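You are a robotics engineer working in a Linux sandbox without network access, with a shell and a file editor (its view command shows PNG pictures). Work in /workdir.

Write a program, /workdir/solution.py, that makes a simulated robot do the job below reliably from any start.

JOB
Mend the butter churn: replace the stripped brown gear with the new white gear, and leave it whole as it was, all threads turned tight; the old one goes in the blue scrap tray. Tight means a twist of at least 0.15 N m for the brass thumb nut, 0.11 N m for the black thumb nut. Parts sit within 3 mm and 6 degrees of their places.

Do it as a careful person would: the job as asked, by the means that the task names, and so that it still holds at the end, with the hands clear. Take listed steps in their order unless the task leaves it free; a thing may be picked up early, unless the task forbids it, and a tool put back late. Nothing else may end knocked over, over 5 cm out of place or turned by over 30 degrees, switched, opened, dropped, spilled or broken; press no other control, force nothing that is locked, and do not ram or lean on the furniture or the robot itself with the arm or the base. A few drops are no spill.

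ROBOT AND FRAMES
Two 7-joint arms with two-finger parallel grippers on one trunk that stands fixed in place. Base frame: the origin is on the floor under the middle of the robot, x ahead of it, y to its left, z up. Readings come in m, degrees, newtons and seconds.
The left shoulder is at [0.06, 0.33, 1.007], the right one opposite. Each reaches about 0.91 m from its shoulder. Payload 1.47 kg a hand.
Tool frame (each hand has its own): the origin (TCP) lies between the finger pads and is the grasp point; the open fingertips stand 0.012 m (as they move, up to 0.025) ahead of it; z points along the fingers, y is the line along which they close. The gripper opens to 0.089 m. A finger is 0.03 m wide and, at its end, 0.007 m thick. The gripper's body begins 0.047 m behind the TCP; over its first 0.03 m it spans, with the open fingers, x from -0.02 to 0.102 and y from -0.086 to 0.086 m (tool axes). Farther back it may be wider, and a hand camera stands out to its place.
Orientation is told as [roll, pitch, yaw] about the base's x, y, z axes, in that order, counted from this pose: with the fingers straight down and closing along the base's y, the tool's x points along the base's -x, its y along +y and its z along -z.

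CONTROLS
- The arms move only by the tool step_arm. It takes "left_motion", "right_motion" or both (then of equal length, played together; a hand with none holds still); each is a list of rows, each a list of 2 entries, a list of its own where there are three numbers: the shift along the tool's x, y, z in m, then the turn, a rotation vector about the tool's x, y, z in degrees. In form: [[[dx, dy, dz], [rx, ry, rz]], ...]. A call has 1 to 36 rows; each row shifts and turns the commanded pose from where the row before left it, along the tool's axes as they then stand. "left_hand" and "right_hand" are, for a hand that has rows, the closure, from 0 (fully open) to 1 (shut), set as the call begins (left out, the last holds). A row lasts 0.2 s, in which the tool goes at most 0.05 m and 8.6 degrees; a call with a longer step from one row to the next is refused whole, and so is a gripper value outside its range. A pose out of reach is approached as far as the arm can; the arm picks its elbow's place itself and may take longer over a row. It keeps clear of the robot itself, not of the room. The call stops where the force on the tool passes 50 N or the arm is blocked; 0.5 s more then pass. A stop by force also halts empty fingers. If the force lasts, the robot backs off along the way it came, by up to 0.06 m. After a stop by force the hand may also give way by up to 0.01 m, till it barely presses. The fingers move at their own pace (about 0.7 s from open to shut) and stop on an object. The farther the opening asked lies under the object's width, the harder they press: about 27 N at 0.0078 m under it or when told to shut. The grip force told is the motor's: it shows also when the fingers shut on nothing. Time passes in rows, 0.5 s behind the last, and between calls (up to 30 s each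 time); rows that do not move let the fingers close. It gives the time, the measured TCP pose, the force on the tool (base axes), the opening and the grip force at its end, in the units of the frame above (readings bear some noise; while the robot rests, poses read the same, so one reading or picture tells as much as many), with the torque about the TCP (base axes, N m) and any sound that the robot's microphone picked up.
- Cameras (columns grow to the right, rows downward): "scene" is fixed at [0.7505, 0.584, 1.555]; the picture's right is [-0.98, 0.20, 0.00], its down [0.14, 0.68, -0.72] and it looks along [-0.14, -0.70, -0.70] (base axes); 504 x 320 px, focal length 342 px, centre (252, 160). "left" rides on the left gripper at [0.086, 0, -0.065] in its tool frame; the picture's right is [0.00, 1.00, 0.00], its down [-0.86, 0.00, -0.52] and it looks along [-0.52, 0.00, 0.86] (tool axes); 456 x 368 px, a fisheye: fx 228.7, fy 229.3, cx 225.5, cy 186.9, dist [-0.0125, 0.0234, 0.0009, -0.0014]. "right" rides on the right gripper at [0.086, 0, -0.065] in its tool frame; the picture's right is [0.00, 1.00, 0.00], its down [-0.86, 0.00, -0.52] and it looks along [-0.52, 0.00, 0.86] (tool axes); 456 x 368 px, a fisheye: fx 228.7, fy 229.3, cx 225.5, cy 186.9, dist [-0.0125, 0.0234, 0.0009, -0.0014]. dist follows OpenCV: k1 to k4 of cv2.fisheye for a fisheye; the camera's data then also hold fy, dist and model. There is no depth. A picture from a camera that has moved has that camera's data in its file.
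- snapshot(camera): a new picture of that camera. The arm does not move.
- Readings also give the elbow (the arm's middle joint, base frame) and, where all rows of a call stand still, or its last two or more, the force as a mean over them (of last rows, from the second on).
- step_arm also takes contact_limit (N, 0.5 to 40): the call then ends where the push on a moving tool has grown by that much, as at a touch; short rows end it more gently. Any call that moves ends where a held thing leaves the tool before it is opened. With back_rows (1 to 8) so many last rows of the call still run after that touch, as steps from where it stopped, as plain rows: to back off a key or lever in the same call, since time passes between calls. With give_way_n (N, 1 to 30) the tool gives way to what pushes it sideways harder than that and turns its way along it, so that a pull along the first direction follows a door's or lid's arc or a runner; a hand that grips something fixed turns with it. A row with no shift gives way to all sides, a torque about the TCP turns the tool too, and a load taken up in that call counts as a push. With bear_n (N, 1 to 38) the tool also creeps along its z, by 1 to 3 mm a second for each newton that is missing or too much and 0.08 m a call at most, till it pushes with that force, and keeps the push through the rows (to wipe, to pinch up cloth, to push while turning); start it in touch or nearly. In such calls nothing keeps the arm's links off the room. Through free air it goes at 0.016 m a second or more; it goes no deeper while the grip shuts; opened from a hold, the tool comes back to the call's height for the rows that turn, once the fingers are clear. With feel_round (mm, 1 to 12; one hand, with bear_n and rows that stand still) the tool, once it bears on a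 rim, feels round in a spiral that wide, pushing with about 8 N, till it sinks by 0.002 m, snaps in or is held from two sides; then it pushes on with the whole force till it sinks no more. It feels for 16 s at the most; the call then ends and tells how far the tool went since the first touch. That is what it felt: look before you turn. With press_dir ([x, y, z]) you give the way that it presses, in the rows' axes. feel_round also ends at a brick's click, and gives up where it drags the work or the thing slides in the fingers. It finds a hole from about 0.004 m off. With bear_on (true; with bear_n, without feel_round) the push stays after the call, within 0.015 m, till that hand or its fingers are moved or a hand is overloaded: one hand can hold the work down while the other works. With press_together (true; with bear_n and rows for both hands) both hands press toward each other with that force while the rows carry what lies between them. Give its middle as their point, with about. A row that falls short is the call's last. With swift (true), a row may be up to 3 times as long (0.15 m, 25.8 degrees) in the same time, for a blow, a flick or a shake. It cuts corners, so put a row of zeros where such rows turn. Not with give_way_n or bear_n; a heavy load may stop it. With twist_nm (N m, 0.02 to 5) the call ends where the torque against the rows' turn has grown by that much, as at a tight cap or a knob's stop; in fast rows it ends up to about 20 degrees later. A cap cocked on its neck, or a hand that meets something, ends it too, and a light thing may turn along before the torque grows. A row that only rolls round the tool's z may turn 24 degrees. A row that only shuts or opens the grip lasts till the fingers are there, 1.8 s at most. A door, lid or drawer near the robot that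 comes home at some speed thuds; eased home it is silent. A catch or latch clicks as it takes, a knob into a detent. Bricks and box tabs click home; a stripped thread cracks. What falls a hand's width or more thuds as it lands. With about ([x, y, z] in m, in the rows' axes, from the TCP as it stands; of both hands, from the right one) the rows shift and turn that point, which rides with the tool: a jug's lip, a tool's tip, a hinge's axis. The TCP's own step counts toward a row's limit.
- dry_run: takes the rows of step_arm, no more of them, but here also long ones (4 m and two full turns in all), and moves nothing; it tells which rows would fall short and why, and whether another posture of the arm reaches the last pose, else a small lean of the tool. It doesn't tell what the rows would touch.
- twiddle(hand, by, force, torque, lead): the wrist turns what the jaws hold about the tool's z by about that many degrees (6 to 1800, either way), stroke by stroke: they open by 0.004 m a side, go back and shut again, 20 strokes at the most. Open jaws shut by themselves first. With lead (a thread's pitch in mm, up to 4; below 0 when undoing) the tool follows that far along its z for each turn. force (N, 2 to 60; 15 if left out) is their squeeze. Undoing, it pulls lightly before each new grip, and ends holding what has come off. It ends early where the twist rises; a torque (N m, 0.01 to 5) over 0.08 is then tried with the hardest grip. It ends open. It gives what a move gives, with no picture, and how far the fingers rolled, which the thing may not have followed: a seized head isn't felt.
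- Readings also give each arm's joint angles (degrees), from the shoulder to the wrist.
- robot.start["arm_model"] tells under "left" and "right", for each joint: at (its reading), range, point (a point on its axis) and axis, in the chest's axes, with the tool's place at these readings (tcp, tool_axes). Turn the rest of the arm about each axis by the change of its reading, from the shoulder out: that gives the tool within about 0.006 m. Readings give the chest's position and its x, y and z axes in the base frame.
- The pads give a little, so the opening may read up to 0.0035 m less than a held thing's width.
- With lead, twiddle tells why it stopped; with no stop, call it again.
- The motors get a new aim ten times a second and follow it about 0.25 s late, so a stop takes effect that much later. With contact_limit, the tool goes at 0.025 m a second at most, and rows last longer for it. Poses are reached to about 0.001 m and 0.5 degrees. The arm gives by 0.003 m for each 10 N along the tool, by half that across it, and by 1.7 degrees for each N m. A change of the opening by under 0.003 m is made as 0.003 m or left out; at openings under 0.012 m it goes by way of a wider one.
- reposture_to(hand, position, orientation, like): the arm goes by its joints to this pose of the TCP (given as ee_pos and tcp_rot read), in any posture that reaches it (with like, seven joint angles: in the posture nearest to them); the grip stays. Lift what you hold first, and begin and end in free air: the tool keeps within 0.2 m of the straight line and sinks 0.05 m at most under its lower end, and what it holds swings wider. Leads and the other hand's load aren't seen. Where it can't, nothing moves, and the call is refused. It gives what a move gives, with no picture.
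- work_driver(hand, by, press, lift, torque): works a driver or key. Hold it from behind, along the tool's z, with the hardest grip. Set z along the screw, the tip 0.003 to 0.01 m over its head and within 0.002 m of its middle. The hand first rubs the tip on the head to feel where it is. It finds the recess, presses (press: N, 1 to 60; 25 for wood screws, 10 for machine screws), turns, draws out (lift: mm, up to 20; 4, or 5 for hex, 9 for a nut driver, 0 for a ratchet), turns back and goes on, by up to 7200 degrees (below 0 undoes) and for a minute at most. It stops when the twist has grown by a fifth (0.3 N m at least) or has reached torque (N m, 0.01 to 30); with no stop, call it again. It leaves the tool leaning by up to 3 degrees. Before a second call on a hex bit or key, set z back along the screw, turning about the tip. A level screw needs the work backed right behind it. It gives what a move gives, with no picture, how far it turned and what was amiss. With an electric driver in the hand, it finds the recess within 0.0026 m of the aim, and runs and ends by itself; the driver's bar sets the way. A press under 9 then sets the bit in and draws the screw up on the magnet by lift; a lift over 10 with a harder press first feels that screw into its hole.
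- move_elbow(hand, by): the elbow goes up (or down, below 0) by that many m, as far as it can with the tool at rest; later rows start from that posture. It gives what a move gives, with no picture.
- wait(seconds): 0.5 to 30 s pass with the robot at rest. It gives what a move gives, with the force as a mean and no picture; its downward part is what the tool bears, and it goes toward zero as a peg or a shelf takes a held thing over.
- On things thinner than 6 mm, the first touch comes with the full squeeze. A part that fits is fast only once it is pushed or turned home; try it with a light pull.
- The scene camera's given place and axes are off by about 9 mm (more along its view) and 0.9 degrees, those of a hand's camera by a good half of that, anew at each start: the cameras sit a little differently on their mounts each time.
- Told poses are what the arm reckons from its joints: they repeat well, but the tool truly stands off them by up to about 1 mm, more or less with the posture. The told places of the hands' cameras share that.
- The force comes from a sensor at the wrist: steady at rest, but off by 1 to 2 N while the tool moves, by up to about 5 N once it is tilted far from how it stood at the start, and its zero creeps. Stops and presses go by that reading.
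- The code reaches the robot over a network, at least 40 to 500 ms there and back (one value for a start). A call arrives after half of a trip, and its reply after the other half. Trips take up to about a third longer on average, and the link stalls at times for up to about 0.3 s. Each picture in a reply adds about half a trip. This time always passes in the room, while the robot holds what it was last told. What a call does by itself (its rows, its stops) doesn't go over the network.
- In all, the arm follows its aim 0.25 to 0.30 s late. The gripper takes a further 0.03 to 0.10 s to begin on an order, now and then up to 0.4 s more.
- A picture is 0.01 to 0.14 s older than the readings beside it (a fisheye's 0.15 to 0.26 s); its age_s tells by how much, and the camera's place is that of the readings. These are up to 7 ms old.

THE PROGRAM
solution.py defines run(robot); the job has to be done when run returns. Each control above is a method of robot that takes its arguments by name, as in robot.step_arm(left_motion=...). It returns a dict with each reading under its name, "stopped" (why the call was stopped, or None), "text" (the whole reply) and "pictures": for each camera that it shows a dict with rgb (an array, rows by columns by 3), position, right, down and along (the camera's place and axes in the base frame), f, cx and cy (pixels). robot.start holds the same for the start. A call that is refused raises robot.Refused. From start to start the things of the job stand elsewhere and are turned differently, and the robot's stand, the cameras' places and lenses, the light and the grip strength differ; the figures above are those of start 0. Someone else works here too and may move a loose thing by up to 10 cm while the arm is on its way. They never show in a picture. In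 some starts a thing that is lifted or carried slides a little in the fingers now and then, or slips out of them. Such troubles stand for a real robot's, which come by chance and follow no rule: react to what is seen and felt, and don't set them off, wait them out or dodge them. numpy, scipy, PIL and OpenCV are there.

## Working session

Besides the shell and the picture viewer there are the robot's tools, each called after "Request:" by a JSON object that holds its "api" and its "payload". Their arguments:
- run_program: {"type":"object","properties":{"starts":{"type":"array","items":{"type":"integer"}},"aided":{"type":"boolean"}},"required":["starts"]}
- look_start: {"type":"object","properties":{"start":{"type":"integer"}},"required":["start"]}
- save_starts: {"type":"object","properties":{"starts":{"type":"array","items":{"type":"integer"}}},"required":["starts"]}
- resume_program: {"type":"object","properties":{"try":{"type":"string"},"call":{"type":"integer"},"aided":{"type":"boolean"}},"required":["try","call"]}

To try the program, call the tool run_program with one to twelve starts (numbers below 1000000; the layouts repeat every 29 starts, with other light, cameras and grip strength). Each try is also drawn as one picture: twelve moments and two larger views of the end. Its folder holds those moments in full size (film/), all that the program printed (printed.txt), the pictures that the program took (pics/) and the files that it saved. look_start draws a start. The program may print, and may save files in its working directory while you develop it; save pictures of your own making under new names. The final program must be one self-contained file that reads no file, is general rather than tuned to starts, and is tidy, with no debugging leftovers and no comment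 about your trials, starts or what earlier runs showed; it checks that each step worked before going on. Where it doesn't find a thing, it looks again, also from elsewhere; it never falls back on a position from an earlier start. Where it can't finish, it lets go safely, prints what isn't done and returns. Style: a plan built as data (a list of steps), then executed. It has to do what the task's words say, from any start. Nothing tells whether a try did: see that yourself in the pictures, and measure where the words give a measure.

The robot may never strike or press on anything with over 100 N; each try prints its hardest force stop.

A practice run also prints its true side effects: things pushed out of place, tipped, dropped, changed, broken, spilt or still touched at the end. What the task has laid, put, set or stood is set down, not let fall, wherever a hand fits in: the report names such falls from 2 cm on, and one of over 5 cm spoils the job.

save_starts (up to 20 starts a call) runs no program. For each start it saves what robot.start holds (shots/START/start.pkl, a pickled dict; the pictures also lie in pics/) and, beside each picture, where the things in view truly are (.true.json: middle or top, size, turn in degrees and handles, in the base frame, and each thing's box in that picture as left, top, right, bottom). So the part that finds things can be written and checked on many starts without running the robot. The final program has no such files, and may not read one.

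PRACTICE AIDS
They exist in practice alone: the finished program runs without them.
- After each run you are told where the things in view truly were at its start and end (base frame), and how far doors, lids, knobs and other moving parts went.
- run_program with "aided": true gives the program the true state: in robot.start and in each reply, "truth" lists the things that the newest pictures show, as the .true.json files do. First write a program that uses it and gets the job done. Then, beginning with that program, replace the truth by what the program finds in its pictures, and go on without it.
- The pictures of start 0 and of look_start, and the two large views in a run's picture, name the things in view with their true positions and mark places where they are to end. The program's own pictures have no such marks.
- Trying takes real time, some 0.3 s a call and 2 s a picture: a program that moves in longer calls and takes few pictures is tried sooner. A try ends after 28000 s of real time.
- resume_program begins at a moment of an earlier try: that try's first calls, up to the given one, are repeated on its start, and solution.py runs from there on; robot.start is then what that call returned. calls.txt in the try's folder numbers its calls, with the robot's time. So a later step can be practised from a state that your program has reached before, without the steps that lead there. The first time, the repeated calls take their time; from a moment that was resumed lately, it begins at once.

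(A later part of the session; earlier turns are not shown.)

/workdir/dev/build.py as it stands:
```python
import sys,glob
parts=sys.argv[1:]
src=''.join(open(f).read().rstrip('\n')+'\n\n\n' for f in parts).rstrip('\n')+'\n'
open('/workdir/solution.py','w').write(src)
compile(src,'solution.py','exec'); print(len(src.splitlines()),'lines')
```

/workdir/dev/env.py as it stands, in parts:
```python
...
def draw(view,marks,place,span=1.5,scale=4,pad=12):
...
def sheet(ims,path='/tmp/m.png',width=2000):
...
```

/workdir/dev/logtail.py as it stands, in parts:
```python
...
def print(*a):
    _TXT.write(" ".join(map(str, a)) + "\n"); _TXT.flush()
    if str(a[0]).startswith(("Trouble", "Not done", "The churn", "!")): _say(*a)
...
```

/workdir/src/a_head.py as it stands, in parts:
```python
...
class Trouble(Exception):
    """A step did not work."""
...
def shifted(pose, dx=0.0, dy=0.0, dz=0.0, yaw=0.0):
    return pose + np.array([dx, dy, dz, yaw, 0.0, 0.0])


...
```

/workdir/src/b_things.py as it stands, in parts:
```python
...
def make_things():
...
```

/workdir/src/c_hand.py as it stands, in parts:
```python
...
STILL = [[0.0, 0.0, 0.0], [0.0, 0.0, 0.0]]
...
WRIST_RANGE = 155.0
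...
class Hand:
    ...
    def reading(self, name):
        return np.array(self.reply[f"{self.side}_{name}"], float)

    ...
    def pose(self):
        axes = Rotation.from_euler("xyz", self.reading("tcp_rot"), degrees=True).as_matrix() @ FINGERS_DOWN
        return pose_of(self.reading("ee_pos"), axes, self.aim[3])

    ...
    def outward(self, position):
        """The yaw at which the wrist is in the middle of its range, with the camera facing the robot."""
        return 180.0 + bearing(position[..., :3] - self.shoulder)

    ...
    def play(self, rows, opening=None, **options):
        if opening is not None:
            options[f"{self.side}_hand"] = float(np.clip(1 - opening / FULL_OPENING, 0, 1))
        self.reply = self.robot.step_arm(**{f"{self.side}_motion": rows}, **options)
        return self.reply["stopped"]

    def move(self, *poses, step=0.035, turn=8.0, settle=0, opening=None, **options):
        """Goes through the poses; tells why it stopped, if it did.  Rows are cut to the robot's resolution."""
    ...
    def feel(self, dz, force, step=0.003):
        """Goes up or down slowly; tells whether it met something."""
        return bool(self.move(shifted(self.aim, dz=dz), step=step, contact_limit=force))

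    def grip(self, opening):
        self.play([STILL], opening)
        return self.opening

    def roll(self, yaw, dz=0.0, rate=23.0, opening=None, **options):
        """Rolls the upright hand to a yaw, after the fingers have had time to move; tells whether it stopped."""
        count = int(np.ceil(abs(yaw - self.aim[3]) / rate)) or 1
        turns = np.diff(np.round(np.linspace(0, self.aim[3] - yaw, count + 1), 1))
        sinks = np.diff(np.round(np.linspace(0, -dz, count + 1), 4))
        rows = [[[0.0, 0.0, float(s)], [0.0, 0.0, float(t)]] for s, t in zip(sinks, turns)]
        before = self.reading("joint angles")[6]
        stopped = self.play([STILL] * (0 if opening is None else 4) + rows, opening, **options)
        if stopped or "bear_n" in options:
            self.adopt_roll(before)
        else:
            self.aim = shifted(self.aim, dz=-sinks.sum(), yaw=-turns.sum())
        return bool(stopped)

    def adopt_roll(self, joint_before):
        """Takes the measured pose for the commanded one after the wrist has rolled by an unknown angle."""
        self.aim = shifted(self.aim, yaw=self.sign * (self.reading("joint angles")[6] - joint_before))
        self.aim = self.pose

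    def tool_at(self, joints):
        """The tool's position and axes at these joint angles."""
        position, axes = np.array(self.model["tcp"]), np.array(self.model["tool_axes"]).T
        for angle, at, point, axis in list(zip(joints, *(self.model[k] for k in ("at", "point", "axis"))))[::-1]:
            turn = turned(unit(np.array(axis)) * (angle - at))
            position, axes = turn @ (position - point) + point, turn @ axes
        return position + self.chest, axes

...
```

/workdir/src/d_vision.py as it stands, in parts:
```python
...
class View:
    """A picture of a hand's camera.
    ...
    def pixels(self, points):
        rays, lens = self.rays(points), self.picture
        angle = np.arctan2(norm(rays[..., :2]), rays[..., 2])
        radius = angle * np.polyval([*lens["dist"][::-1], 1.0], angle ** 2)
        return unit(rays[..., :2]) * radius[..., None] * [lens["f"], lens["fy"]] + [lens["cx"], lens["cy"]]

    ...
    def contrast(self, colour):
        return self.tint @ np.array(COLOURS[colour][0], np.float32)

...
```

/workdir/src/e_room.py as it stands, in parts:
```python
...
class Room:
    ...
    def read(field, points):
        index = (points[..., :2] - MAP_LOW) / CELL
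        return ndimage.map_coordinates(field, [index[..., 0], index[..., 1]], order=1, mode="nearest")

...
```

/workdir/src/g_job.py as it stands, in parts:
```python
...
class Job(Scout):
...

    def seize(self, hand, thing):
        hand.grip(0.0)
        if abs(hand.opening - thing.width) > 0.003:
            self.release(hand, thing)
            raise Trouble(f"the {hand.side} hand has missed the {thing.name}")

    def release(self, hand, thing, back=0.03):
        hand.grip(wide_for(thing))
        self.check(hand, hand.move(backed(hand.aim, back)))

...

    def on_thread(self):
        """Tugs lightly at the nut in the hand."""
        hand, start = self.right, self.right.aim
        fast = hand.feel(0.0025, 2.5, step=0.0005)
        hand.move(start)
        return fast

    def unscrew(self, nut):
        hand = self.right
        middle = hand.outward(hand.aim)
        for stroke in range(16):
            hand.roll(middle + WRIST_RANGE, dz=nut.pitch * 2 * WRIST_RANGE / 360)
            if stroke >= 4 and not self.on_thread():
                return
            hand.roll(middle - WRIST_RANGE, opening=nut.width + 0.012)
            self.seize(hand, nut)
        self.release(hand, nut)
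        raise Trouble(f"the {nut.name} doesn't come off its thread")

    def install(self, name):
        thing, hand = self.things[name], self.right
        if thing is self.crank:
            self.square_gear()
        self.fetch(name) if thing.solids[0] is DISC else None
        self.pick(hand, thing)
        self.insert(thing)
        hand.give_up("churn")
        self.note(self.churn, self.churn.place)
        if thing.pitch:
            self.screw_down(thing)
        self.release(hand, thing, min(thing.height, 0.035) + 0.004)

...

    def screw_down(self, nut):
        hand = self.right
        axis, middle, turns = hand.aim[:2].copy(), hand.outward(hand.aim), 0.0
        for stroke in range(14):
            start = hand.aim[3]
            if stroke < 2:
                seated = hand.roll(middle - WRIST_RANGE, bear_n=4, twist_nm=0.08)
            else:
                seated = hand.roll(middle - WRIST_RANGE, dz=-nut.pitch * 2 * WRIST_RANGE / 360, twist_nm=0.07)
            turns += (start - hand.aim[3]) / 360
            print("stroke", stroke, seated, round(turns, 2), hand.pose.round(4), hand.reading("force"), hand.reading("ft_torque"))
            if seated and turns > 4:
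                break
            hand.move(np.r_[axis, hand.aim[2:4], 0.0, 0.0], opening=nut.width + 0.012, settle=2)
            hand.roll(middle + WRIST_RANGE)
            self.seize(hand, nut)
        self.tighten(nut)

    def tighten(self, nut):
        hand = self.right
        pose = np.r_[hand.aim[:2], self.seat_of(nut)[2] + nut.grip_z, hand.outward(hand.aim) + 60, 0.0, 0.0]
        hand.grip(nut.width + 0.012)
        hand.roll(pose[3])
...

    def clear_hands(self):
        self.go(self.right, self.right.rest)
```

```bash
cd /workdir && sed -n '/== step 3/,$p' runs/021_start29/trace.txt | grep -v "snap\|search\|fit\|note" | sed 's/take_off>//; s/unscrew>//; s/right_hand/h/' | cut -c1-200
```

```text
== step 3 remove ('black nut',)
#20 t46 r locate>go>move 13r {} p[ 0.5505 -0.2402  1.0414] r[  -0.3   -0.3 -168.7] F[-0.2  0.   0. ] T[ 0.   -0.03  0.  ] w0.0 j3 8.6 
#22 t53 r come_down>go>move 23r {'h': 0.42567567567567566} p[ 0.608  -0.25    1.0084] r[ 0.1  0.3 33.2] F[-0.3  0.   0.1] T[-0.01 -0.04  0.  ] w0.0508 j3 -2.8 
#23 t55 r come_down>move 6r {'contact_limit': 5} p[ 0.6071 -0.2497  0.989 ] r[-0.2  0.  33.2] F[-0.2  0.  -0.1] T[ 0.   -0.03  0.  ] w0.0508 j3 -2.8 
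#24 t56 r seize>grip 1r {'h': 1.0} p[ 0.6075 -0.2511  0.988 ] r[-0.3  0.  33.2] F[ 1.  -2.2  0. ] T[-0.03 -0.04  0.01] w0.0249 j3 -2.9 
   TRUTH [butter ch [0.626, -0.189, 0.855] -106.0] [black thu [0.608, -0.251, 0.969] -106.0]
A: give way
#25 t58 r remove>unscrew 5r {'give_way_n': 1} p[ 0.6076 -0.2512  0.9881] r[-0.3  0.1 33.3] F[-2.8 -0.9 -0.1] T[-0.04  0.04  0.  ] w0.0249 j3 -2.9 
#26 t60 r roll 5r {'give_way_n': 1} p[ 0.609  -0.2515  0.9882] r[  0.    0.  138.7] F[ 0.4 -0.4  0.3] T[-0.04  0.   -0.01] w0.0249 j3 7.2 
#27 t62 r roll 5r {'give_way_n': 1} p[ 0.6089 -0.2505  0.9886] r[   0.     0.1 -122.1] F[0.5 2.4 0.3] T[ 0.01 -0.03  0.01] w0.0249 j3 17.1 
#28 t64 r roll 5r {'give_way_n': 1} p[ 0.6079 -0.2507  0.9887] r[  0.    0.1 -16.7] F[-2.5 -1.3  0.6] T[ 0.04 -0.03  0.02] w0.0249 j3 28.6 
#29 t68 r roll 18r {'h': 0.5833333333333333} p[ 0.6087 -0.2504  0.9886] r[ 0.1 -0.1 33.1] F[-0.1 -0.3  0. ] T[ 0.05 -0.01  0.  ] w0.0377 j3 -6.4 
#30 t71 r remove>unscrew 6r {'give_way_n': 1, 'h': 1.0} p[ 0.6089 -0.2506  0.9888] r[ 0.1  0.  33.3] F[ 0.3 -0.8  0.5] T[-0.02 -0.03 -0.03] w0.0249 j3 -6.3 
   TRUTH [butter ch [0.626, -0.189, 0.855] -106.0] [black thu [0.608, -0.251, 0.97] -159.0]
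#31 t73 r roll 5r {'give_way_n': 1} p[ 0.6079 -0.2505  0.9888] r[  0.3   0.  138.6] F[-3.6 -0.2  1.1] T[-0.02  0.01 -0.03] w0.0249 j3 4.1 
#32 t75 r roll 5r {'give_way_n': 1} p[ 0.6081 -0.2516  0.9892] r[   0.3    0.  -121.9] F[-0.4 -2.4 -0.1] T[-0.05 -0.01 -0.03] w0.0249 j3 14.0 
#33 t77 r roll 5r {'give_way_n': 1} p[ 0.6087 -0.2513  0.9894] r[  0.2  -0.4 -16.8] F[ 0.9  1.5 -0.1] T[ 0.2  -0.05 -0.01] w0.0249 j3 25.2 
#34 t82 r roll 18r {'h': 0.5833333333333333} p[ 0.6086 -0.252   0.9892] r[-0.2 -0.4 33.1] F[0.  0.3 0. ] T[-0.04  0.    0.  ] w0.0368 j3 -8.5 
#35 t84 r remove>unscrew 6r {'give_way_n': 1, 'h': 1.0} p[ 0.6079 -0.2512  0.9891] r[-0.1 -0.4 33.3] F[0.  0.8 0. ] T[0.02 0.01 0.01] w0.0249 j3 -8.5 
   TRUTH [butter ch [0.626, -0.189, 0.855] -106.0] [black thu [0.608, -0.251, 0.971] 151.0]
B: null
#36 t86 r grip 1r {'h': 0.5833333333333333} p[ 0.6079 -0.2513  0.9891] r[-0.1 -0.4 33.3] F[-0.1  0.  -0.1] T[ 0.01 -0.01  0.  ] w0.0368 j3 -8.5 
#37 t87 r grip 1r {'h': 1.0} p[ 0.6079 -0.2512  0.9891] r[-0.1 -0.4 33.3] F[0.1 0.2 0. ] T[-0.02  0.02  0.01] w0.0249 j3 -8.5 
#38 t89 r roll 8r {'h': 0.5833333333333333} p[ 0.6074 -0.2513  0.9888] r[ -0.2   0.4 123.6] F[-0.3  0.1  0. ] T[ 0.   -0.04 -0.01] w0.0368 j3 0.4 
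#39 t91 r grip 1r {'h': 1.0} p[ 0.6079 -0.251   0.9891] r[ -0.2   0.4 123.3] F[ 0.7  0.4 -0.2] T[-0.01 -0.01 -0.01] w0.0244 j3 0.4 
#40 t92 r move 2r {'swift': False} p[ 0.6079 -0.251   0.9891] r[ -0.2   0.4 123.3] F[0.9 0.4 0. ] T[ 0.    0.02 -0.01] w0.0244 j3 0.4 
#41 t93 r move 2r {'swift': False} p[ 0.608  -0.251   0.9891] r[ -0.1   0.3 123.3] F[-3.2  0.3  0.5] T[-0.02 -0.01 -0.01] w0.0244 j3 0.4 
#42 t94 r move 2r {'swift': False} p[ 0.6079 -0.251   0.9891] r[ -0.2   0.4 123.3] F[-0.5  0.3  0. ] T[-0.01 -0.01  0.  ] w0.0244 j3 0.4 
#43 t97 r roll 8r {'h': 0.5833333333333333} p[ 0.6079 -0.2508  0.9893] r[-0.3 -0.1 33.2] F[-0.2  0.3 -0.1] T[-0.06 -0.03  0.  ] w0.0368 j3 -9.0 
#44 t98 r grip 1r {'h': 1.0} p[ 0.6081 -0.251   0.9893] r[-0.4  0.  33.2] F[ 0.4 -0.5 -0.1] T[-0.04 -0.02  0.  ] w0.0249 j3 -9.0 
#45 t100 r move 2r {'swift': False} p[ 0.6081 -0.251   0.9893] r[-0.4  0.  33.2] F[ 0.4 -1.   0. ] T[-0.04 -0.05  0.01] w0.0249 j3 -9.0 
#46 t101 r move 2r {'swift': False} p[ 0.6081 -0.251   0.9893] r[-0.3  0.  33.2] F[ 0.1 -0.5 -0.1] T[-0.03 -0.01  0.  ] w0.0249 j3 -9.0 
#47 t102 r move 2r {'swift': False} p[ 0.6081 -0.2511  0.9893] r[-0.3 -0.1 33.3] F[ 0.7  1.9 -0.1] T[ 0.03 -0.03  0.  ] w0.0249 j3 -9.0 
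#48 t104 r roll 4r {} p[ 0.6079 -0.2511  0.9895] r[ -0.3   0.2 111.6] F[ 0.4  3.1 -0.2] T[ 0.09 -0.05 -0.01] w0.0249 j3 -1.2 
#49 t105 r move 2r {'swift': False} p[ 0.608  -0.2511  0.9895] r[ -0.2   0.3 111.4] F[-0.3  1.   0.1] T[ 0.08 -0.04  0.03] w0.0249 j3 -1.2 
#50 t106 r move 2r {'swift': False} p[ 0.608  -0.2511  0.9895] r[ -0.2   0.3 111.3] F[0.  0.6 0.2] T[ 0.04 -0.01  0.03] w0.0249 j3 -1.2 
#51 t108 r roll 4r {} p[ 0.6079 -0.2511  0.9895] r[   0.     0.3 -171.8] F[-0.1  0.1  0. ] T[ 0.03 -0.01  0.01] w0.0249 j3 6.4 
#52 t109 r roll 4r {} p[ 0.6081 -0.2511  0.9897] r[  0.    0.  -94.7] F[-0.1 -0.5  0.6] T[-0.03  0.01  0.  ] w0.0249 j3 14.2 
#53 t110 r move 2r {'swift': False} p[ 0.6081 -0.2511  0.9897] r[  0.1   0.  -94.9] F[ 0.  -0.2  0.4] T[-0.04  0.    0.02] w0.0249 j3 14.1 
#54 t112 r roll 4r {} p[ 0.6081 -0.2511  0.99  ] r[  0.   -0.1 -16.6] F[-0.1  0.4  0.3] T[-0.05 -0.03 -0.02] w0.0249 j3 22.6 
   TRUTH [butter ch [0.626, -0.189, 0.855] -106.0] [black thu [0.608, -0.251, 0.972] 101.0]
#55 t117 r roll 18r {'h': 0.5833333333333333} p[ 0.6082 -0.251   0.9899] r[-0.3  0.  33. ] F[-0.1  0.1 -0.1] T[-0.01 -0.01  0.  ] w0.0368 j3 -10.3 
#56 t118 r grip 1r {'h': 1.0} p[ 0.6084 -0.2511  0.9903] r[-0.3  0.  33.3] F[-0.4  0.6 -0.1] T[ 0.   -0.01 -0.02] w0.0249 j3 -10.2 
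#57 t120 r roll 4r {} p[ 0.608  -0.251   0.9905] r[ -0.3   0.3 111.3] F[-0.9  0.   0.1] T[ 0.11 -0.06 -0.02] w0.0249 j3 -2.3 
#58 t121 r move 2r {'swift': False} p[ 0.608  -0.251   0.9905] r[ -0.3   0.3 111.3] F[-0.3 -0.1  0.1] T[ 0.01 -0.01 -0.01] w0.0249 j3 -2.3 
#59 t123 r roll 4r {} p[ 0.6079 -0.2514  0.9907] r[  -0.1    0.3 -171.4] F[ 0.2 -0.3  0.1] T[0.05 0.02 0.  ] w0.0249 j3 5.4 
#60 t124 r roll 4r {} p[ 0.6081 -0.2514  0.9909] r[  0.    0.  -94.6] F[-0.4 -1.4  0.7] T[-0.01  0.04 -0.02] w0.0249 j3 13.1 
#61 t126 r move 2r {'swift': False} p[ 0.6081 -0.2514  0.9909] r[  0.    0.  -94.7] F[ 0.  -1.   0.3] T[-0.01  0.01  0.  ] w0.0249 j3 13.1 
#62 t127 r move 2r {'swift': False} p[ 0.6081 -0.2514  0.9909] r[  0.    0.  -94.7] F[ 0.1 -0.5  0.1] T[0.   0.03 0.  ] w0.0249 j3 13.1 
#63 t129 r roll 4r {} p[ 0.6083 -0.2512  0.9911] r[  0.   -0.1 -16.8] F[ 0.1  0.  -1. ] T[-0.03 -0.01  0.02] w0.0249 j3 21.4 
   TRUTH [butter ch [0.626, -0.189, 0.855] -106.0] [black thu [0.608, -0.251, 0.972] 52.0]
C: free rolls
#64 t132 r grip 1r {'h': 0.5833333333333333} p[ 0.6078 -0.2517  0.9918] r[  0.   -0.1 -16.8] F[0.  0.  0.1] T[0.   0.01 0.  ] w0.0377 j3 21.4 
#65 t133 r roll 4r {} p[ 0.6079 -0.2518  0.9918] r[  0.2  -0.1 -94.8] F[-0.1 -0.1 -0.2] T[ 0.   -0.02  0.  ] w0.0377 j3 12.9 
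#66 t135 r roll 4r {} p[ 0.6079 -0.2514  0.9919] r[   0.4    0.2 -171.9] F[ 0.1  0.2 -0.1] T[-0.02  0.    0.  ] w0.0377 j3 4.9 
#67 t136 r roll 4r {} p[ 0.6078 -0.252   0.9917] r[ -0.1   0.2 111.2] F[-0.1  0.1  0.1] T[-0.01  0.    0.  ] w0.0377 j3 -2.9 
#68 t138 r roll 4r {} p[ 0.6082 -0.2515  0.9914] r[-0.3  0.  33.2] F[-0.1  0.1  0.2] T[-0.01 -0.02  0.01] w0.0377 j3 -11.0 
#69 t140 r roll 4r {} p[ 0.6083 -0.2525  0.9916] r[ -0.3   0.1 111.4] F[ 0.1 -0.1  0.2] T[0.02 0.01 0.  ] w0.0377 j3 -3.0 
#70 t141 r roll 4r {} p[ 0.6082 -0.251   0.9916] r[   0.     0.4 -171.6] F[-0.1  0.2  0. ] T[-0.02 -0.01  0.  ] w0.0377 j3 4.7 
#71 t143 r roll 4r {} p[ 0.6078 -0.2521  0.9917] r[  0.2  -0.1 -94.7] F[-0.4 -0.1  0.2] T[ 0.   -0.01  0.  ] w0.0377 j3 12.4 
#72 t145 r roll 4r {} p[ 0.6076 -0.2514  0.9912] r[  0.   -0.3 -16.7] F[0.1 0.2 0.1] T[-0.03  0.02  0.  ] w0.0377 j3 20.7 
Trouble at 'take off the black nut': end
```

```bash
cd /workdir && python3 - <<'EOF'
import re
p='src/c_hand.py'; s=open(p).read()
a=s.index('    def grip(self, opening):'); b=s.index('    def tool_at(')
s=s[:a]+'''    def grip(self, opening):
        self.play([STILL], opening)
        return self.opening

    def shut_gently(self):
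        """Shuts the fingers while the hand gives way to what they close on."""
        self.play([STILL] * 6, 0.0, give_way_n=1)
        self.aim = self.pose

    def roll(self, yaw, rate=23.0, opening=None, **options):
        """Rolls the upright hand to a yaw, after the fingers have had time to move; tells whether it stopped."""
        count = int(np.ceil(abs(yaw - self.aim[3]) / rate)) or 1
        turns = np.diff(np.round(np.linspace(0, self.aim[3] - yaw, count + 1), 1))
        rows = [[[0.0, 0.0, 0.0], [0.0, 0.0, float(turn)]] for turn in turns]
        before = self.reading("joint angles")[6]
        stopped = self.play([STILL] * (0 if opening is None else 4) + rows, opening, **options)
        if stopped or options:
            self.aim = shifted(self.aim, yaw=self.reading("joint angles")[6] - before)
            self.aim = self.pose
        else:
            self.aim = shifted(self.aim, yaw=-turns.sum())
        return bool(stopped)

'''+s[b:]
open(p,'w').write(s)
EOF
grep -n "joint angles\|j7" runs/021_start29/calls.txt | head -3; python3 - <<'EOF'
import pickle
d=pickle.load(open('/workdir/runs/021_start29/log.pkl','rb'))
m=d['start']['arm_model']
for s in m: print(s, m[s]['axis'][6], m[s]['tool_axes'][2], m[s]['range'])
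EOF
```

```text
left [0.0004, -0.0005, 1.0] [-0.0004, 0.0005, -1.0] [[-175.0, 175.0], [-116.0, 118.0], [-175.0, 175.0], [-3.0, 181.0], [-175.0, 175.0], [-95.0, 178.0], [-175.0, 175.0]]
right [-0.0007, -0.0005, -1.0] [-0.0007, -0.0005, -1.0] [[-175.0, 175.0], [-116.0, 118.0], [-175.0, 175.0], [-3.0, 181.0], [-175.0, 175.0], [-95.0, 178.0], [-175.0, 175.0]]
```

```bash
cd /workdir && python3 - <<'EOF'
p='src/c_hand.py'; s=open(p).read()
s=s.replace('yaw=self.reading("joint angles")[6] - before)','yaw=self.sign * (self.reading("joint angles")[6] - before))')
open(p,'w').write(s)
p='src/g_job.py'; s=open(p).read()
s=s.replace('''    def seize(self, hand, thing):
        hand.grip(0.0)
''','''    def seize(self, hand, thing):
        hand.shut_gently() if thing.where == "churn" else hand.grip(0.0)
''')
a=s.index('    def on_thread(self):'); b=s.index('    def install(')
s=s[:a]+'''    def on_thread(self):
        """Tugs lightly at the nut in the hand."""
        hand, start = self.right, self.right.aim
        fast = hand.feel(0.005, 3.5, step=0.0007)
        if fast:
            hand.move(start)
        return fast

    def regrip(self, nut, yaw):
        hand = self.right
        hand.roll(yaw, opening=nut.width + 0.012)
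        hand.move(np.r_[hand.aim[:4], 0.0, 0.0])
        self.seize(hand, nut)

    def unscrew(self, nut):
        hand = self.right
        middle = hand.outward(hand.aim)
        for stroke in range(16):
            hand.roll(middle + WRIST_RANGE, give_way_n=1)
            if stroke >= 4 and not self.on_thread():
                return
            self.regrip(nut, middle - WRIST_RANGE)
        self.release(hand, nut)
        raise Trouble(f"the {nut.name} doesn't come off its thread")

'''+s[b:]
a=s.index('    def screw_down(self, nut):'); b=s.index('    def clear_hands(')
s=s[:a]+'''    def screw_down(self, nut):
        hand = self.right
        middle, turns = hand.outward(hand.aim), 0.0
        for stroke in range(14):
            start = hand.aim[3]
            push = dict(bear_n=4) if stroke < 2 else {}
            seated = hand.roll(middle - WRIST_RANGE, give_way_n=1, twist_nm=0.08, **push)
            turns += (start - hand.aim[3]) / 360
            print("stroke", stroke, seated, round(turns, 2), hand.pose.round(4), hand.reading("force"), hand.reading("ft_torque"))
            if seated and turns > 4:
                break
            self.regrip(nut, middle + WRIST_RANGE)
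        self.tighten(nut)

    def tighten(self, nut):
        hand = self.right
        self.regrip(nut, hand.outward(hand.aim) + 60)
        for _ in range(8):
            hand.roll(hand.aim[3] - 4, rate=2)
            print("twist", hand.pose[3].round(1), hand.reading("ft_torque"), hand.opening)

'''+s[b:]
open(p,'w').write(s)
EOF
python3 dev/build.py src/*.py dev/logtail.py
cat > dev/tr.sh <<'EOF'
#!/bin/bash
# tr.sh RUN FROM_STEP [TO_STEP]
f=/workdir/runs/$1/trace.txt
sed -n "/== step $2 /,/== step ${3:-99} /p" $f | sed -E 's/right_hand|left_hand/h/; s/(0\.[0-9]{2})[0-9]{4,}/\1/g; s/ +/ /g; s/\[ /[/g; s/contact_limit/cl/; s/give_way_n/gw/; s/stopped in row/STOP/' | awk '/ snap /{print substr($0,1,'${W:-60}'); next} {print substr($0,1,210)}'
EOF
chmod +x dev/tr.sh
```

```text
1307 lines
```

Request:
{"api": "run_program", "payload": {"starts": [29], "aided": true}}

```text
start 29: the program ran to its end; ended at 348 s after 138 calls; force stops 0; side effects: none; picture: runs/022_start29/film.png
truly, at the start (base frame, m): butter churn middle [0.626, -0.189, 0.855], turned -106.0 degrees; new white gear middle [0.843, 0.022, 0.77], turned 73.0 degrees; gear cover middle [0.615, -0.227, 0.917], turned -106.0 degrees; churn crank middle [0.6, -0.281, 0.963], turned -106.0 degrees; brass thumb nut middle [0.626, -0.19, 0.929], turned -106.0 degrees; black thumb nut middle [0.609, -0.251, 0.969], turned -106.0 degrees; stripped brown gear middle [0.609, -0.251, 0.93], turned -106.0 degrees; churn scrap top [0.619, 0.16, 0.744], turned -95.0 degrees; blue scrap tray middle [0.619, 0.16, 0.751], turned -95.0 degrees
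truly, at the end (base frame, m): butter churn middle [0.626, -0.189, 0.855], turned -106.0 degrees; new white gear middle [0.843, 0.022, 0.77], turned 73.0 degrees; gear cover middle [0.746, -0.385, 0.745], turned 166.0 degrees; churn crank middle [0.638, -0.447, 0.762], turned -179.0 degrees; brass thumb nut middle [0.582, -0.505, 0.747], turned 140.0 degrees; black thumb nut middle [0.58, -0.384, 0.748], turned 54.0 degrees; stripped brown gear middle [0.613, 0.036, 0.77], turned -84.0 degrees; churn scrap top [0.619, 0.16, 0.744], turned -95.0 degrees; blue scrap tray middle [0.619, 0.16, 0.751], turned -95.0 degrees
Trouble at 'put the brown gear in the tray': the brown gear can't be made out
Not done: put the brown gear in the tray; fit the white gear; fit the cover; screw on the brass nut; fit the crank; screw on the black nut; take the hands away
```

View /workdir/runs/022_start29/film.png

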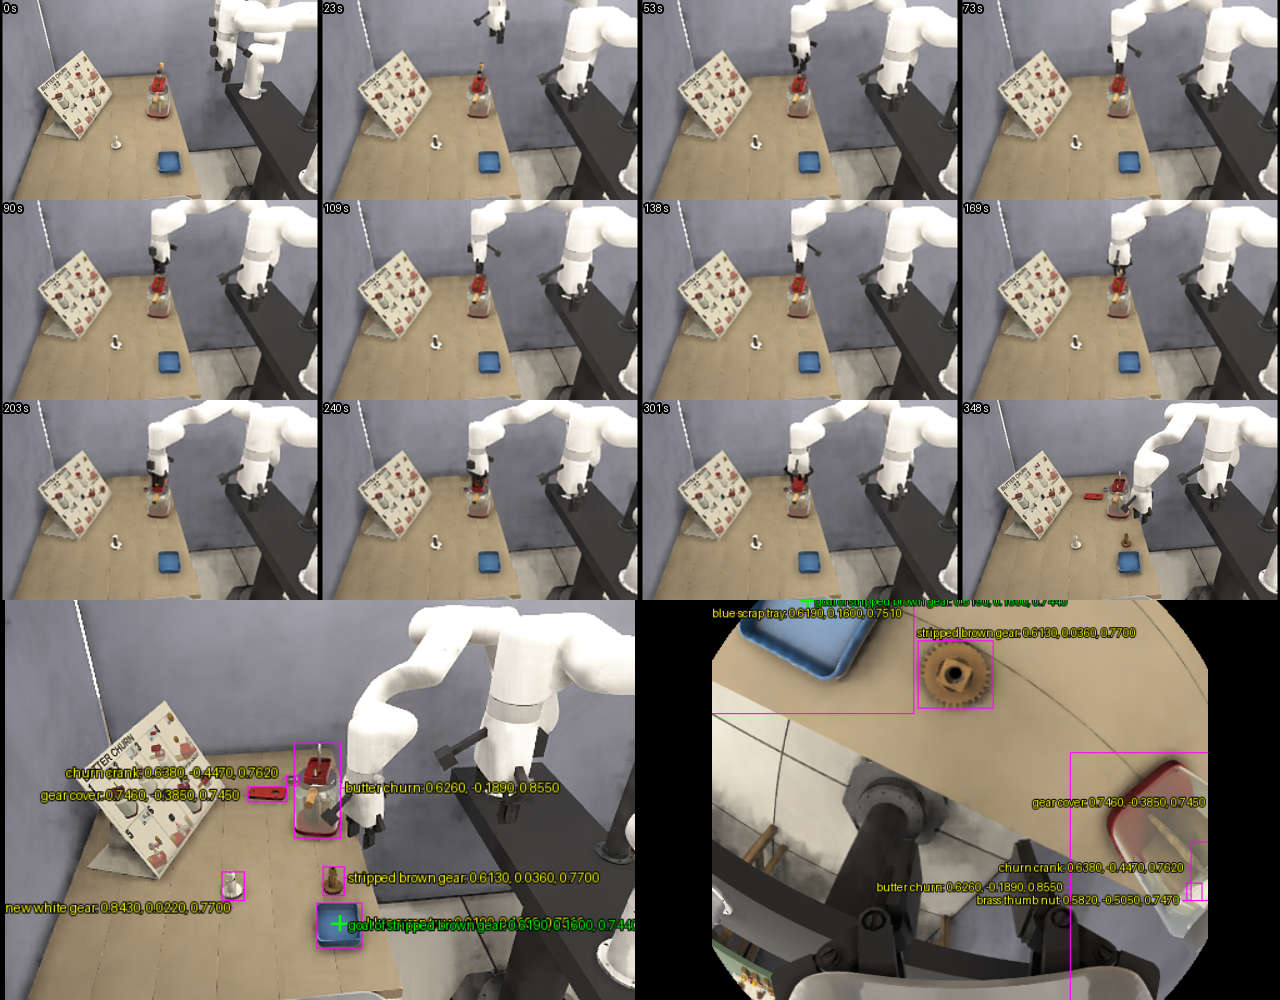

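```bash
cd /workdir && dev/tr.sh 022_start29 3 5 | tail -42; echo ...; dev/tr.sh 022_start29 7
```

```text
#36 t93 r regrip>seize>shut_gently 6r {'gw': 1, 'h': 1.0} p[0.6081 -0.2508 0.9903] r[0.3 -0.2 33.1] F[0.2 0.1 -0.1] T[-0.02 0.04 -0.02] w0.0249 j3 -9.5 
#37 t97 r take_off>unscrew>roll 14r {'gw': 1} p[0.608 -0.2507 0.9912] r[0.4 0.1 -17. ] F[-0.1 0.3 0.8] T[-0.05 0. -0.01] w0.0249 j3 22.5 
#38 t102 r unscrew>regrip>roll 18r {'h': 0.58} p[0.6086 -0.2512 0.9912] r[0.5 -0.6 33.1] F[-0.2 0.1 0.3] T[-0.02 -0.02 0. ] w0.0377 j3 -10.3 
#39 t102 r unscrew>regrip>move 1r {} p[0.6082 -0.2507 0.9907] r[0.2 -0.2 33.3] F[-0.3 0. 0.1] T[0. -0.04 0. ] w0.0377 j3 -10.2 
#40 t105 r regrip>seize>shut_gently 6r {'gw': 1, 'h': 1.0} p[0.6083 -0.2506 0.9907] r[0.2 -0.2 33.4] F[-0.2 0.4 0.1] T[-0.02 -0.01 0. ] w0.0249 j3 -10.2 
#41 t109 r take_off>unscrew>roll 14r {'gw': 1} p[0.6085 -0.2509 0.9915] r[0.2 0.1 -17. ] F[-0.6 -0.6 2.4] T[-0.05 -0.01 0. ] w0.0249 j3 21.7 
#42 t111 r on_thread>feel>move 8r {'cl': 3.5} p[0.6085 -0.2509 0.9915] r[0.2 0.1 -17.2] F[-0.1 -0.4 0. ] T[0. 0.02 0.02] w0.0249 j3 21.7 STOP 5 (right hand): the force on the tool changed by as muc
#43 t112 r unscrew>on_thread>move 1r {} p[0.6085 -0.2509 0.9915] r[0.2 0.2 -17.2] F[-0.2 0. 0. ] T[-0.03 -0.01 0.02] w0.0249 j3 21.7 
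#44 t116 r unscrew>regrip>roll 18r {'h': 0.58} p[0.6083 -0.2513 0.9914] r[0.1 -0.4 33.4] F[-0.2 -0.1 0. ] T[0.01 -0.02 0. ] w0.0368 j3 -10.8 
#45 t117 r unscrew>regrip>move 1r {} p[0.6084 -0.2512 0.9916] r[0.1 -0.4 33.5] F[-0.3 0.2 0.1] T[-0.02 -0.05 0. ] w0.0368 j3 -10.8 
#46 t120 r regrip>seize>shut_gently 6r {'gw': 1, 'h': 1.0} p[0.6081 -0.2509 0.9916] r[0.1 -0.4 33.5] F[-0.4 0.6 0.1] T[0. -0.02 0.02] w0.0244 j3 -10.8 
#47 t124 r take_off>unscrew>roll 14r {'gw': 1} p[0.608 -0.2506 0.9926] r[0.2 0.1 -16.8] F[0.2 -0.3 1.1] T[-0.02 0.04 0. ] w0.0244 j3 21.0 
#48 t125 r on_thread>feel>move 8r {'cl': 3.5} p[0.608 -0.2506 0.9926] r[0.2 0.1 -16.9] F[-0.1 0.1 -0.6] T[-0.04 0.04 0.02] w0.0244 j3 21.0 STOP 5 (right hand): the force on the tool changed by as muc
#49 t126 r unscrew>on_thread>move 1r {} p[0.608 -0.2506 0.9926] r[0.2 0.1 -16.9] F[0. 0.1 0.1] T[-0.04 0.02 0.02] w0.0244 j3 21.0 
#50 t131 r unscrew>regrip>roll 18r {'h': 0.58} p[0.6083 -0.2507 0.9924] r[0.2 -0.3 32.8] F[0.2 0. 0.2] T[0. 0.02 0. ] w0.0365 j3 -11.2 
#51 t132 r unscrew>regrip>move 1r {} p[0.6084 -0.2508 0.9926] r[0.3 -0.3 33. ] F[0. 0. 0.1] T[0. -0.01 0. ] w0.0368 j3 -11.2 
#52 t134 r regrip>seize>shut_gently 6r {'gw': 1, 'h': 1.0} p[0.6084 -0.2505 0.9928] r[0. -0.1 33. ] F[0.1 0.4 0. ] T[-0.02 0. 0. ] w0.0249 j3 -11.2 
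#53 t138 r take_off>unscrew>roll 14r {'gw': 1} p[0.6084 -0.2508 0.9935] r[0. -0.2 -16.5] F[-0.2 -0.1 0.7] T[0. 0. 0.] w0.0249 j3 20.8 
#54 t140 r on_thread>feel>move 8r {'cl': 3.5} p[0.6082 -0.2508 0.9979] r[0. -0.2 -16.7] F[0.1 0.1 -0.1] T[-0.02 0.02 0. ] w0.0249 j3 20.8 
#55 t141 r take_off>feel>move 2r {'cl': 8} p[0.608 -0.2511 1.0049] r[0.1 -0.2 -16.7] F[-0.1 0.1 -0.2] T[-0.01 -0.02 0. ] w0.0249 j3 20.8 
#56 t149 r put>go>move 32r {} p[0.5791 -0.3839 0.9154] r[-0.1 -0.1 135. ] F[-0.2 0. -0.2] T[-0.01 -0.02 0. ] w0.0249 j3 -1.4 
#57 t151 r put>go>move 4r {} p[0.5799 -0.3833 0.7921] r[-0.2 0. 135. ] F[-0.1 0.6 0.1] T[-0.08 -0.03 0. ] w0.0249 j3 -1.4 
#58 t153 r put>feel>move 9r {'cl': 3} p[0.5792 -0.3836 0.7665] r[-0.1 -0.1 135. ] F[-0.2 -0.3 0.7] T[0.04 0.02 0. ] w0.0249 j3 -1.4 STOP 9 (right hand): the force on the tool changed by as muc
#59 t155 r put>release>grip 1r {'h': 0.42} p[0.5792 -0.3836 0.7665] r[-0.1 -0.1 135. ] F[-0.2 0.1 0. ] T[0. -0.03 0. ] w0.0508 j3 -1.4 
#60 t156 r put>release>move 1r {} p[0.5798 -0.3834 0.798 ] r[-0.2 -0.1 135. ] F[-0.2 -0.2 0. ] T[0.04 -0.03 0. ] w0.0508 j3 -1.6 
== step 4 remove ('crank',)
#61 t160 r locate>go>move 14r {} p[0.5492 -0.239 1.041 ] r[-0.1 0.3 -169.1] F[0. 0.1 0. ] T[-0.01 0. 0. ] w0.0508 j3 6.2 
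#62 snap 8 remove>take_off>locate>snap [buttec [0.626 -0.189
 search 0.83 [0.6187 -0.2197 0.7396 255. ]
 fit 0.93 [0.6164 -0.22 0.7396 253.1931] 
 note churn [0.6164 -0.22 0.7396 253.1931]
 search 0.57 [0.6073 -0.2501 0.9446 255. ]
 fit 0.51 [0.6073 -0.2501 0.9446 253.3853] 
#63 t164 r come_down>go>move 11r {'h': 0.36} p[0.6071 -0.2504 1.0115] r[0. 0. -106.6] F[0. 0. 0.1] T[0. 0. 0.] w0.0557 j3 9.2 
#64 t167 r take_off>come_down>move 9r {'cl': 5} p[0.6074 -0.2501 0.9722] r[0. 0. -106.7] F[-0.1 -0.1 0.3] T[0.02 -0.02 0. ] w0.0557 j3 9.1 
#65 t169 r take_off>seize>shut_gently 6r {'gw': 1, 'h': 1.0} p[0.6076 -0.25 0.9724] r[0.1 0.1 -106.7] F[-0.1 0.1 0.3] T[-0.02 -0.01 0. ] w0.0299 j3 9.1 
#66 t171 r take_off>feel>move 7r {'cl': 8} p[0.6069 -0.2503 1.0052] r[0.1 0.1 -106.7] F[-0.1 0. -0.4] T[0.02 -0.02 0. ] w0.0299 j3 9.2 
#67 t175 r put>go>move 14r {} p[0.6697 -0.4457 0.7931] r[0.2 0. -180. ] F[-0.1 -0.2 -0.9] T[0.04 -0.03 0. ] w0.0299 j3 -5.0 
#68 t178 r put>feel>move 9r {'cl': 3} p[0.6696 -0.446 0.7695] r[0.2 0. -179.9] F[-0.5 0.2 0.8] T[-0.03 -0.03 0. ] w0.0299 j3 -4.8 STOP 9 (right hand): the force on the tool changed by as muc
#69 t179 r put>release>grip 1r {'h': 0.36} p[0.6697 -0.446 0.7695] r[0.2 0. -179.9] F[0. 0. 0.1] T[0. 0.01 0. ] w0.056 j3 -4.8 
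#70 t181 r put>release>move 2r {} p[0.6693 -0.4458 0.8251] r[0.2 0. -179.9] F[0. 0.1 0.2] T[0. -0.01 0. ] w0.056 j3 -5.1 
== step 5 remove ('brass nut',)
...
== step 7 scrap ('brown gear',)
#121 t318 r locate>go>move 13r {} p[0.5494 -0.2403 1.03 ] r[0. 0.1 -169.1] F[-0.2 0.2 0.1] T[-0.04 -0.02 0. ] w0.0835 j3 8.2 
#122 snap 11 scrap>take_off>locate>snap [buttec [0.626 -0.18
 search 0.79 [0.6184 -0.22 0.7396 255. ]
 fit 1.0 [0.6164 -0.2198 0.7396 253.2674] 
 note churn [0.6164 -0.2198 0.7396 253.2674]
#123 t321 r come_down>go>move 6r {'h': 0.47} p[0.6078 -0.2498 0.9864] r[0. 0.1 -171.6] F[-0.1 0.1 0.1] T[-0.03 -0.02 0. ] w0.0467 j3 7.1 
#124 t324 r take_off>come_down>move 9r {'cl': 5} p[0.6073 -0.2494 0.9469] r[0. 0. -171.6] F[-0.1 0.2 0.3] T[-0.03 -0.02 0. ] w0.0467 j3 7.0 
#125 t326 r take_off>seize>shut_gently 6r {'gw': 1, 'h': 1.0} p[0.6074 -0.2499 0.947 ] r[0. 0. -171.6] F[0.1 -0.1 0. ] T[-0.02 0.01 0. ] w0.0188 j3 7.0 
#126 t330 r take_off>feel>move 16r {'cl': 8} p[0.6071 -0.2501 1.0227] r[0. 0. -171.6] F[0.2 0. -0.3] T[-0.01 0.03 0. ] w0.0188 j3 7.1 
#127 t334 r put>go>move 14r {} p[0.6115 0.0354 0.8107] r[-0.1 0.3 -150.2] F[0. 0. -0.5] T[0. 0.02 0. ] w0.0188 j3 14.2 
#128 t337 r put>feel>move 9r {'cl': 3} p[0.6126 0.0353 0.787 ] r[-0.1 0.3 -150.2] F[-0.2 -0.1 0.8] T[-0.02 0. 0. ] w0.0188 j3 13.7 STOP 9 (right hand): the force on the tool changed by as muc
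#129 t338 r put>release>grip 1r {'h': 0.47} p[0.6126 0.0353 0.7869] r[-0.1 0.3 -150.2] F[-0.2 0. 0.2] T[-0.01 -0.03 0. ] w0.0461 j3 13.7 
#130 t339 r put>release>move 2r {} p[0.6115 0.0352 0.8415] r[-0.1 0.3 -150.3] F[-0.3 0. -0.5] T[-0.01 -0.04 -0.01] w0.0461 j3 14.4 
#131 t341 r locate>go>move 6r {} p[0.5418 -0.0118 0.8564] r[-0.1 0.3 -150.2] F[0.1 0.2 0.3] T[-0.04 0.01 0. ] w0.0461 j3 16.1 
#132 snap 12 scrap>pick>locate>snap [buttec [0.626 -0.189 0.
 search 0.93 [0.6126 0.0353 0.7396 0. ]
 fit 0.21 [0.6114 0.0348 0.7396 0. ] 
 note brown gear [0.6114 0.0348 0.7396 0. ]
#133 t343 r locate>go>move 4r {} p[0.5407 -0.0127 0.8569] r[-0.1 0.3 -150.2] F[0. 0.1 0.1] T[-0.02 0. 0. ] w0.0461 j3 16.2 
#134 snap 13 scrap>pick>locate>snap [buttec [0.626 -0.189 0.
 search 0.93 [0.6114 0.0348 0.7396 0. ]
 fit 0.21 [0.6117 0.0343 0.7396 0. ] 
 note brown gear [0.6117 0.0343 0.7396 0. ]
#135 t346 r locate>go>move 4r {} p[0.5408 -0.0127 0.8569] r[-0.1 0.3 -150.2] F[-0.1 0.1 0. ] T[-0.02 -0.01 0. ] w0.0461 j3 16.2 
#136 snap 14 scrap>pick>locate>snap [buttec [0.626 -0.189 0.
 search 0.93 [0.6117 0.0343 0.7396 0. ]
 fit 0.19 [0.6119 0.0345 0.7396 0. ] 
 note brown gear [0.6119 0.0345 0.7396 0. ]
#137 t348 r locate>go>move 4r {} p[0.5408 -0.0127 0.8569] r[-0.1 0.3 -150.2] F[-0.1 0.1 0.1] T[-0.03 0. 0. ] w0.0461 j3 16.2 
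#138 snap 15 scrap>pick>locate>snap [buttec [0.626 -0.189 0.
 search 0.93 [0.6119 0.0345 0.7396 0. ]
 fit 0.23 [0.6121 0.0345 0.7396 0. ] 
 note brown gear [0.6121 0.0345 0.7396 0. ]
Trouble at 'put the brown gear in the tray': the brown gear can't be made out
Not done: put the brown gear in the tray; fit the white gear; fit the cover; screw on the brass nut; fit the crank; screw on the black nut; take the hands away
```

```bash
cd /workdir && cat > /tmp/a.py <<'EOF'
exec(open('/workdir/dev/env.py').read())
d=pickle.load(open('runs/022_start29/log.pkl','rb'))
e=d['log'][12]; T=make_things(); g=T['brown gear']
v=View(e['pic'],e['mount']); pl=np.array([0.6126,0.0353,0.7396,0])
ims=[draw(v,g.marks,pl,3,scale=7)]
px=v.pixels(pl[:3]).astype(int)
crop=lambda a: cv2.resize(a[px[1]-45:px[1]+45,px[0]-45:px[0]+45],None,fx=5,fy=5,interpolation=cv2.INTER_CUBIC)
def gray(a): 
    a=crop(a); a=(a-a.min())/(a.max()-a.min()); return np.repeat((a*255).astype('u1')[...,None],3,2)
t=v.tint
ims+=[gray(v.contrast('amber')),gray(-t[...,2]),gray(t[...,0]-t[...,2]),gray(1-t[...,2]/t[...,0]),gray(-t[...,1])]
print([ (n,np.ptp(crop(a)).round(2)) for n,a in dict(amber=v.contrast('amber'),b=t[...,2],rb=t[...,0]-t[...,2]).items()])
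sheet(ims,width=1600)
EOF
python3 /tmp/a.py
```

```text
[('amber', np.float32(0.23)), ('b', np.float32(1.16)), ('rb', np.float32(0.38))]/tmp/a.py:11: RuntimeWarning: divide by zero encountered in divide
  ims+=[gray(v.contrast('amber')),gray(-t[...,2]),gray(t[...,0]-t[...,2]),gray(1-t[...,2]/t[...,0]),gray(-t[...,1])]
/tmp/a.py:11: RuntimeWarning: invalid value encountered in divide
  ims+=[gray(v.contrast('amber')),gray(-t[...,2]),gray(t[...,0]-t[...,2]),gray(1-t[...,2]/t[...,0]),gray(-t[...,1])]
/tmp/a.py:9: RuntimeWarning: invalid value encountered in cast
  a=crop(a); a=(a-a.min())/(a.max()-a.min()); return np.repeat((a*255).astype('u1')[...,None],3,2)
```

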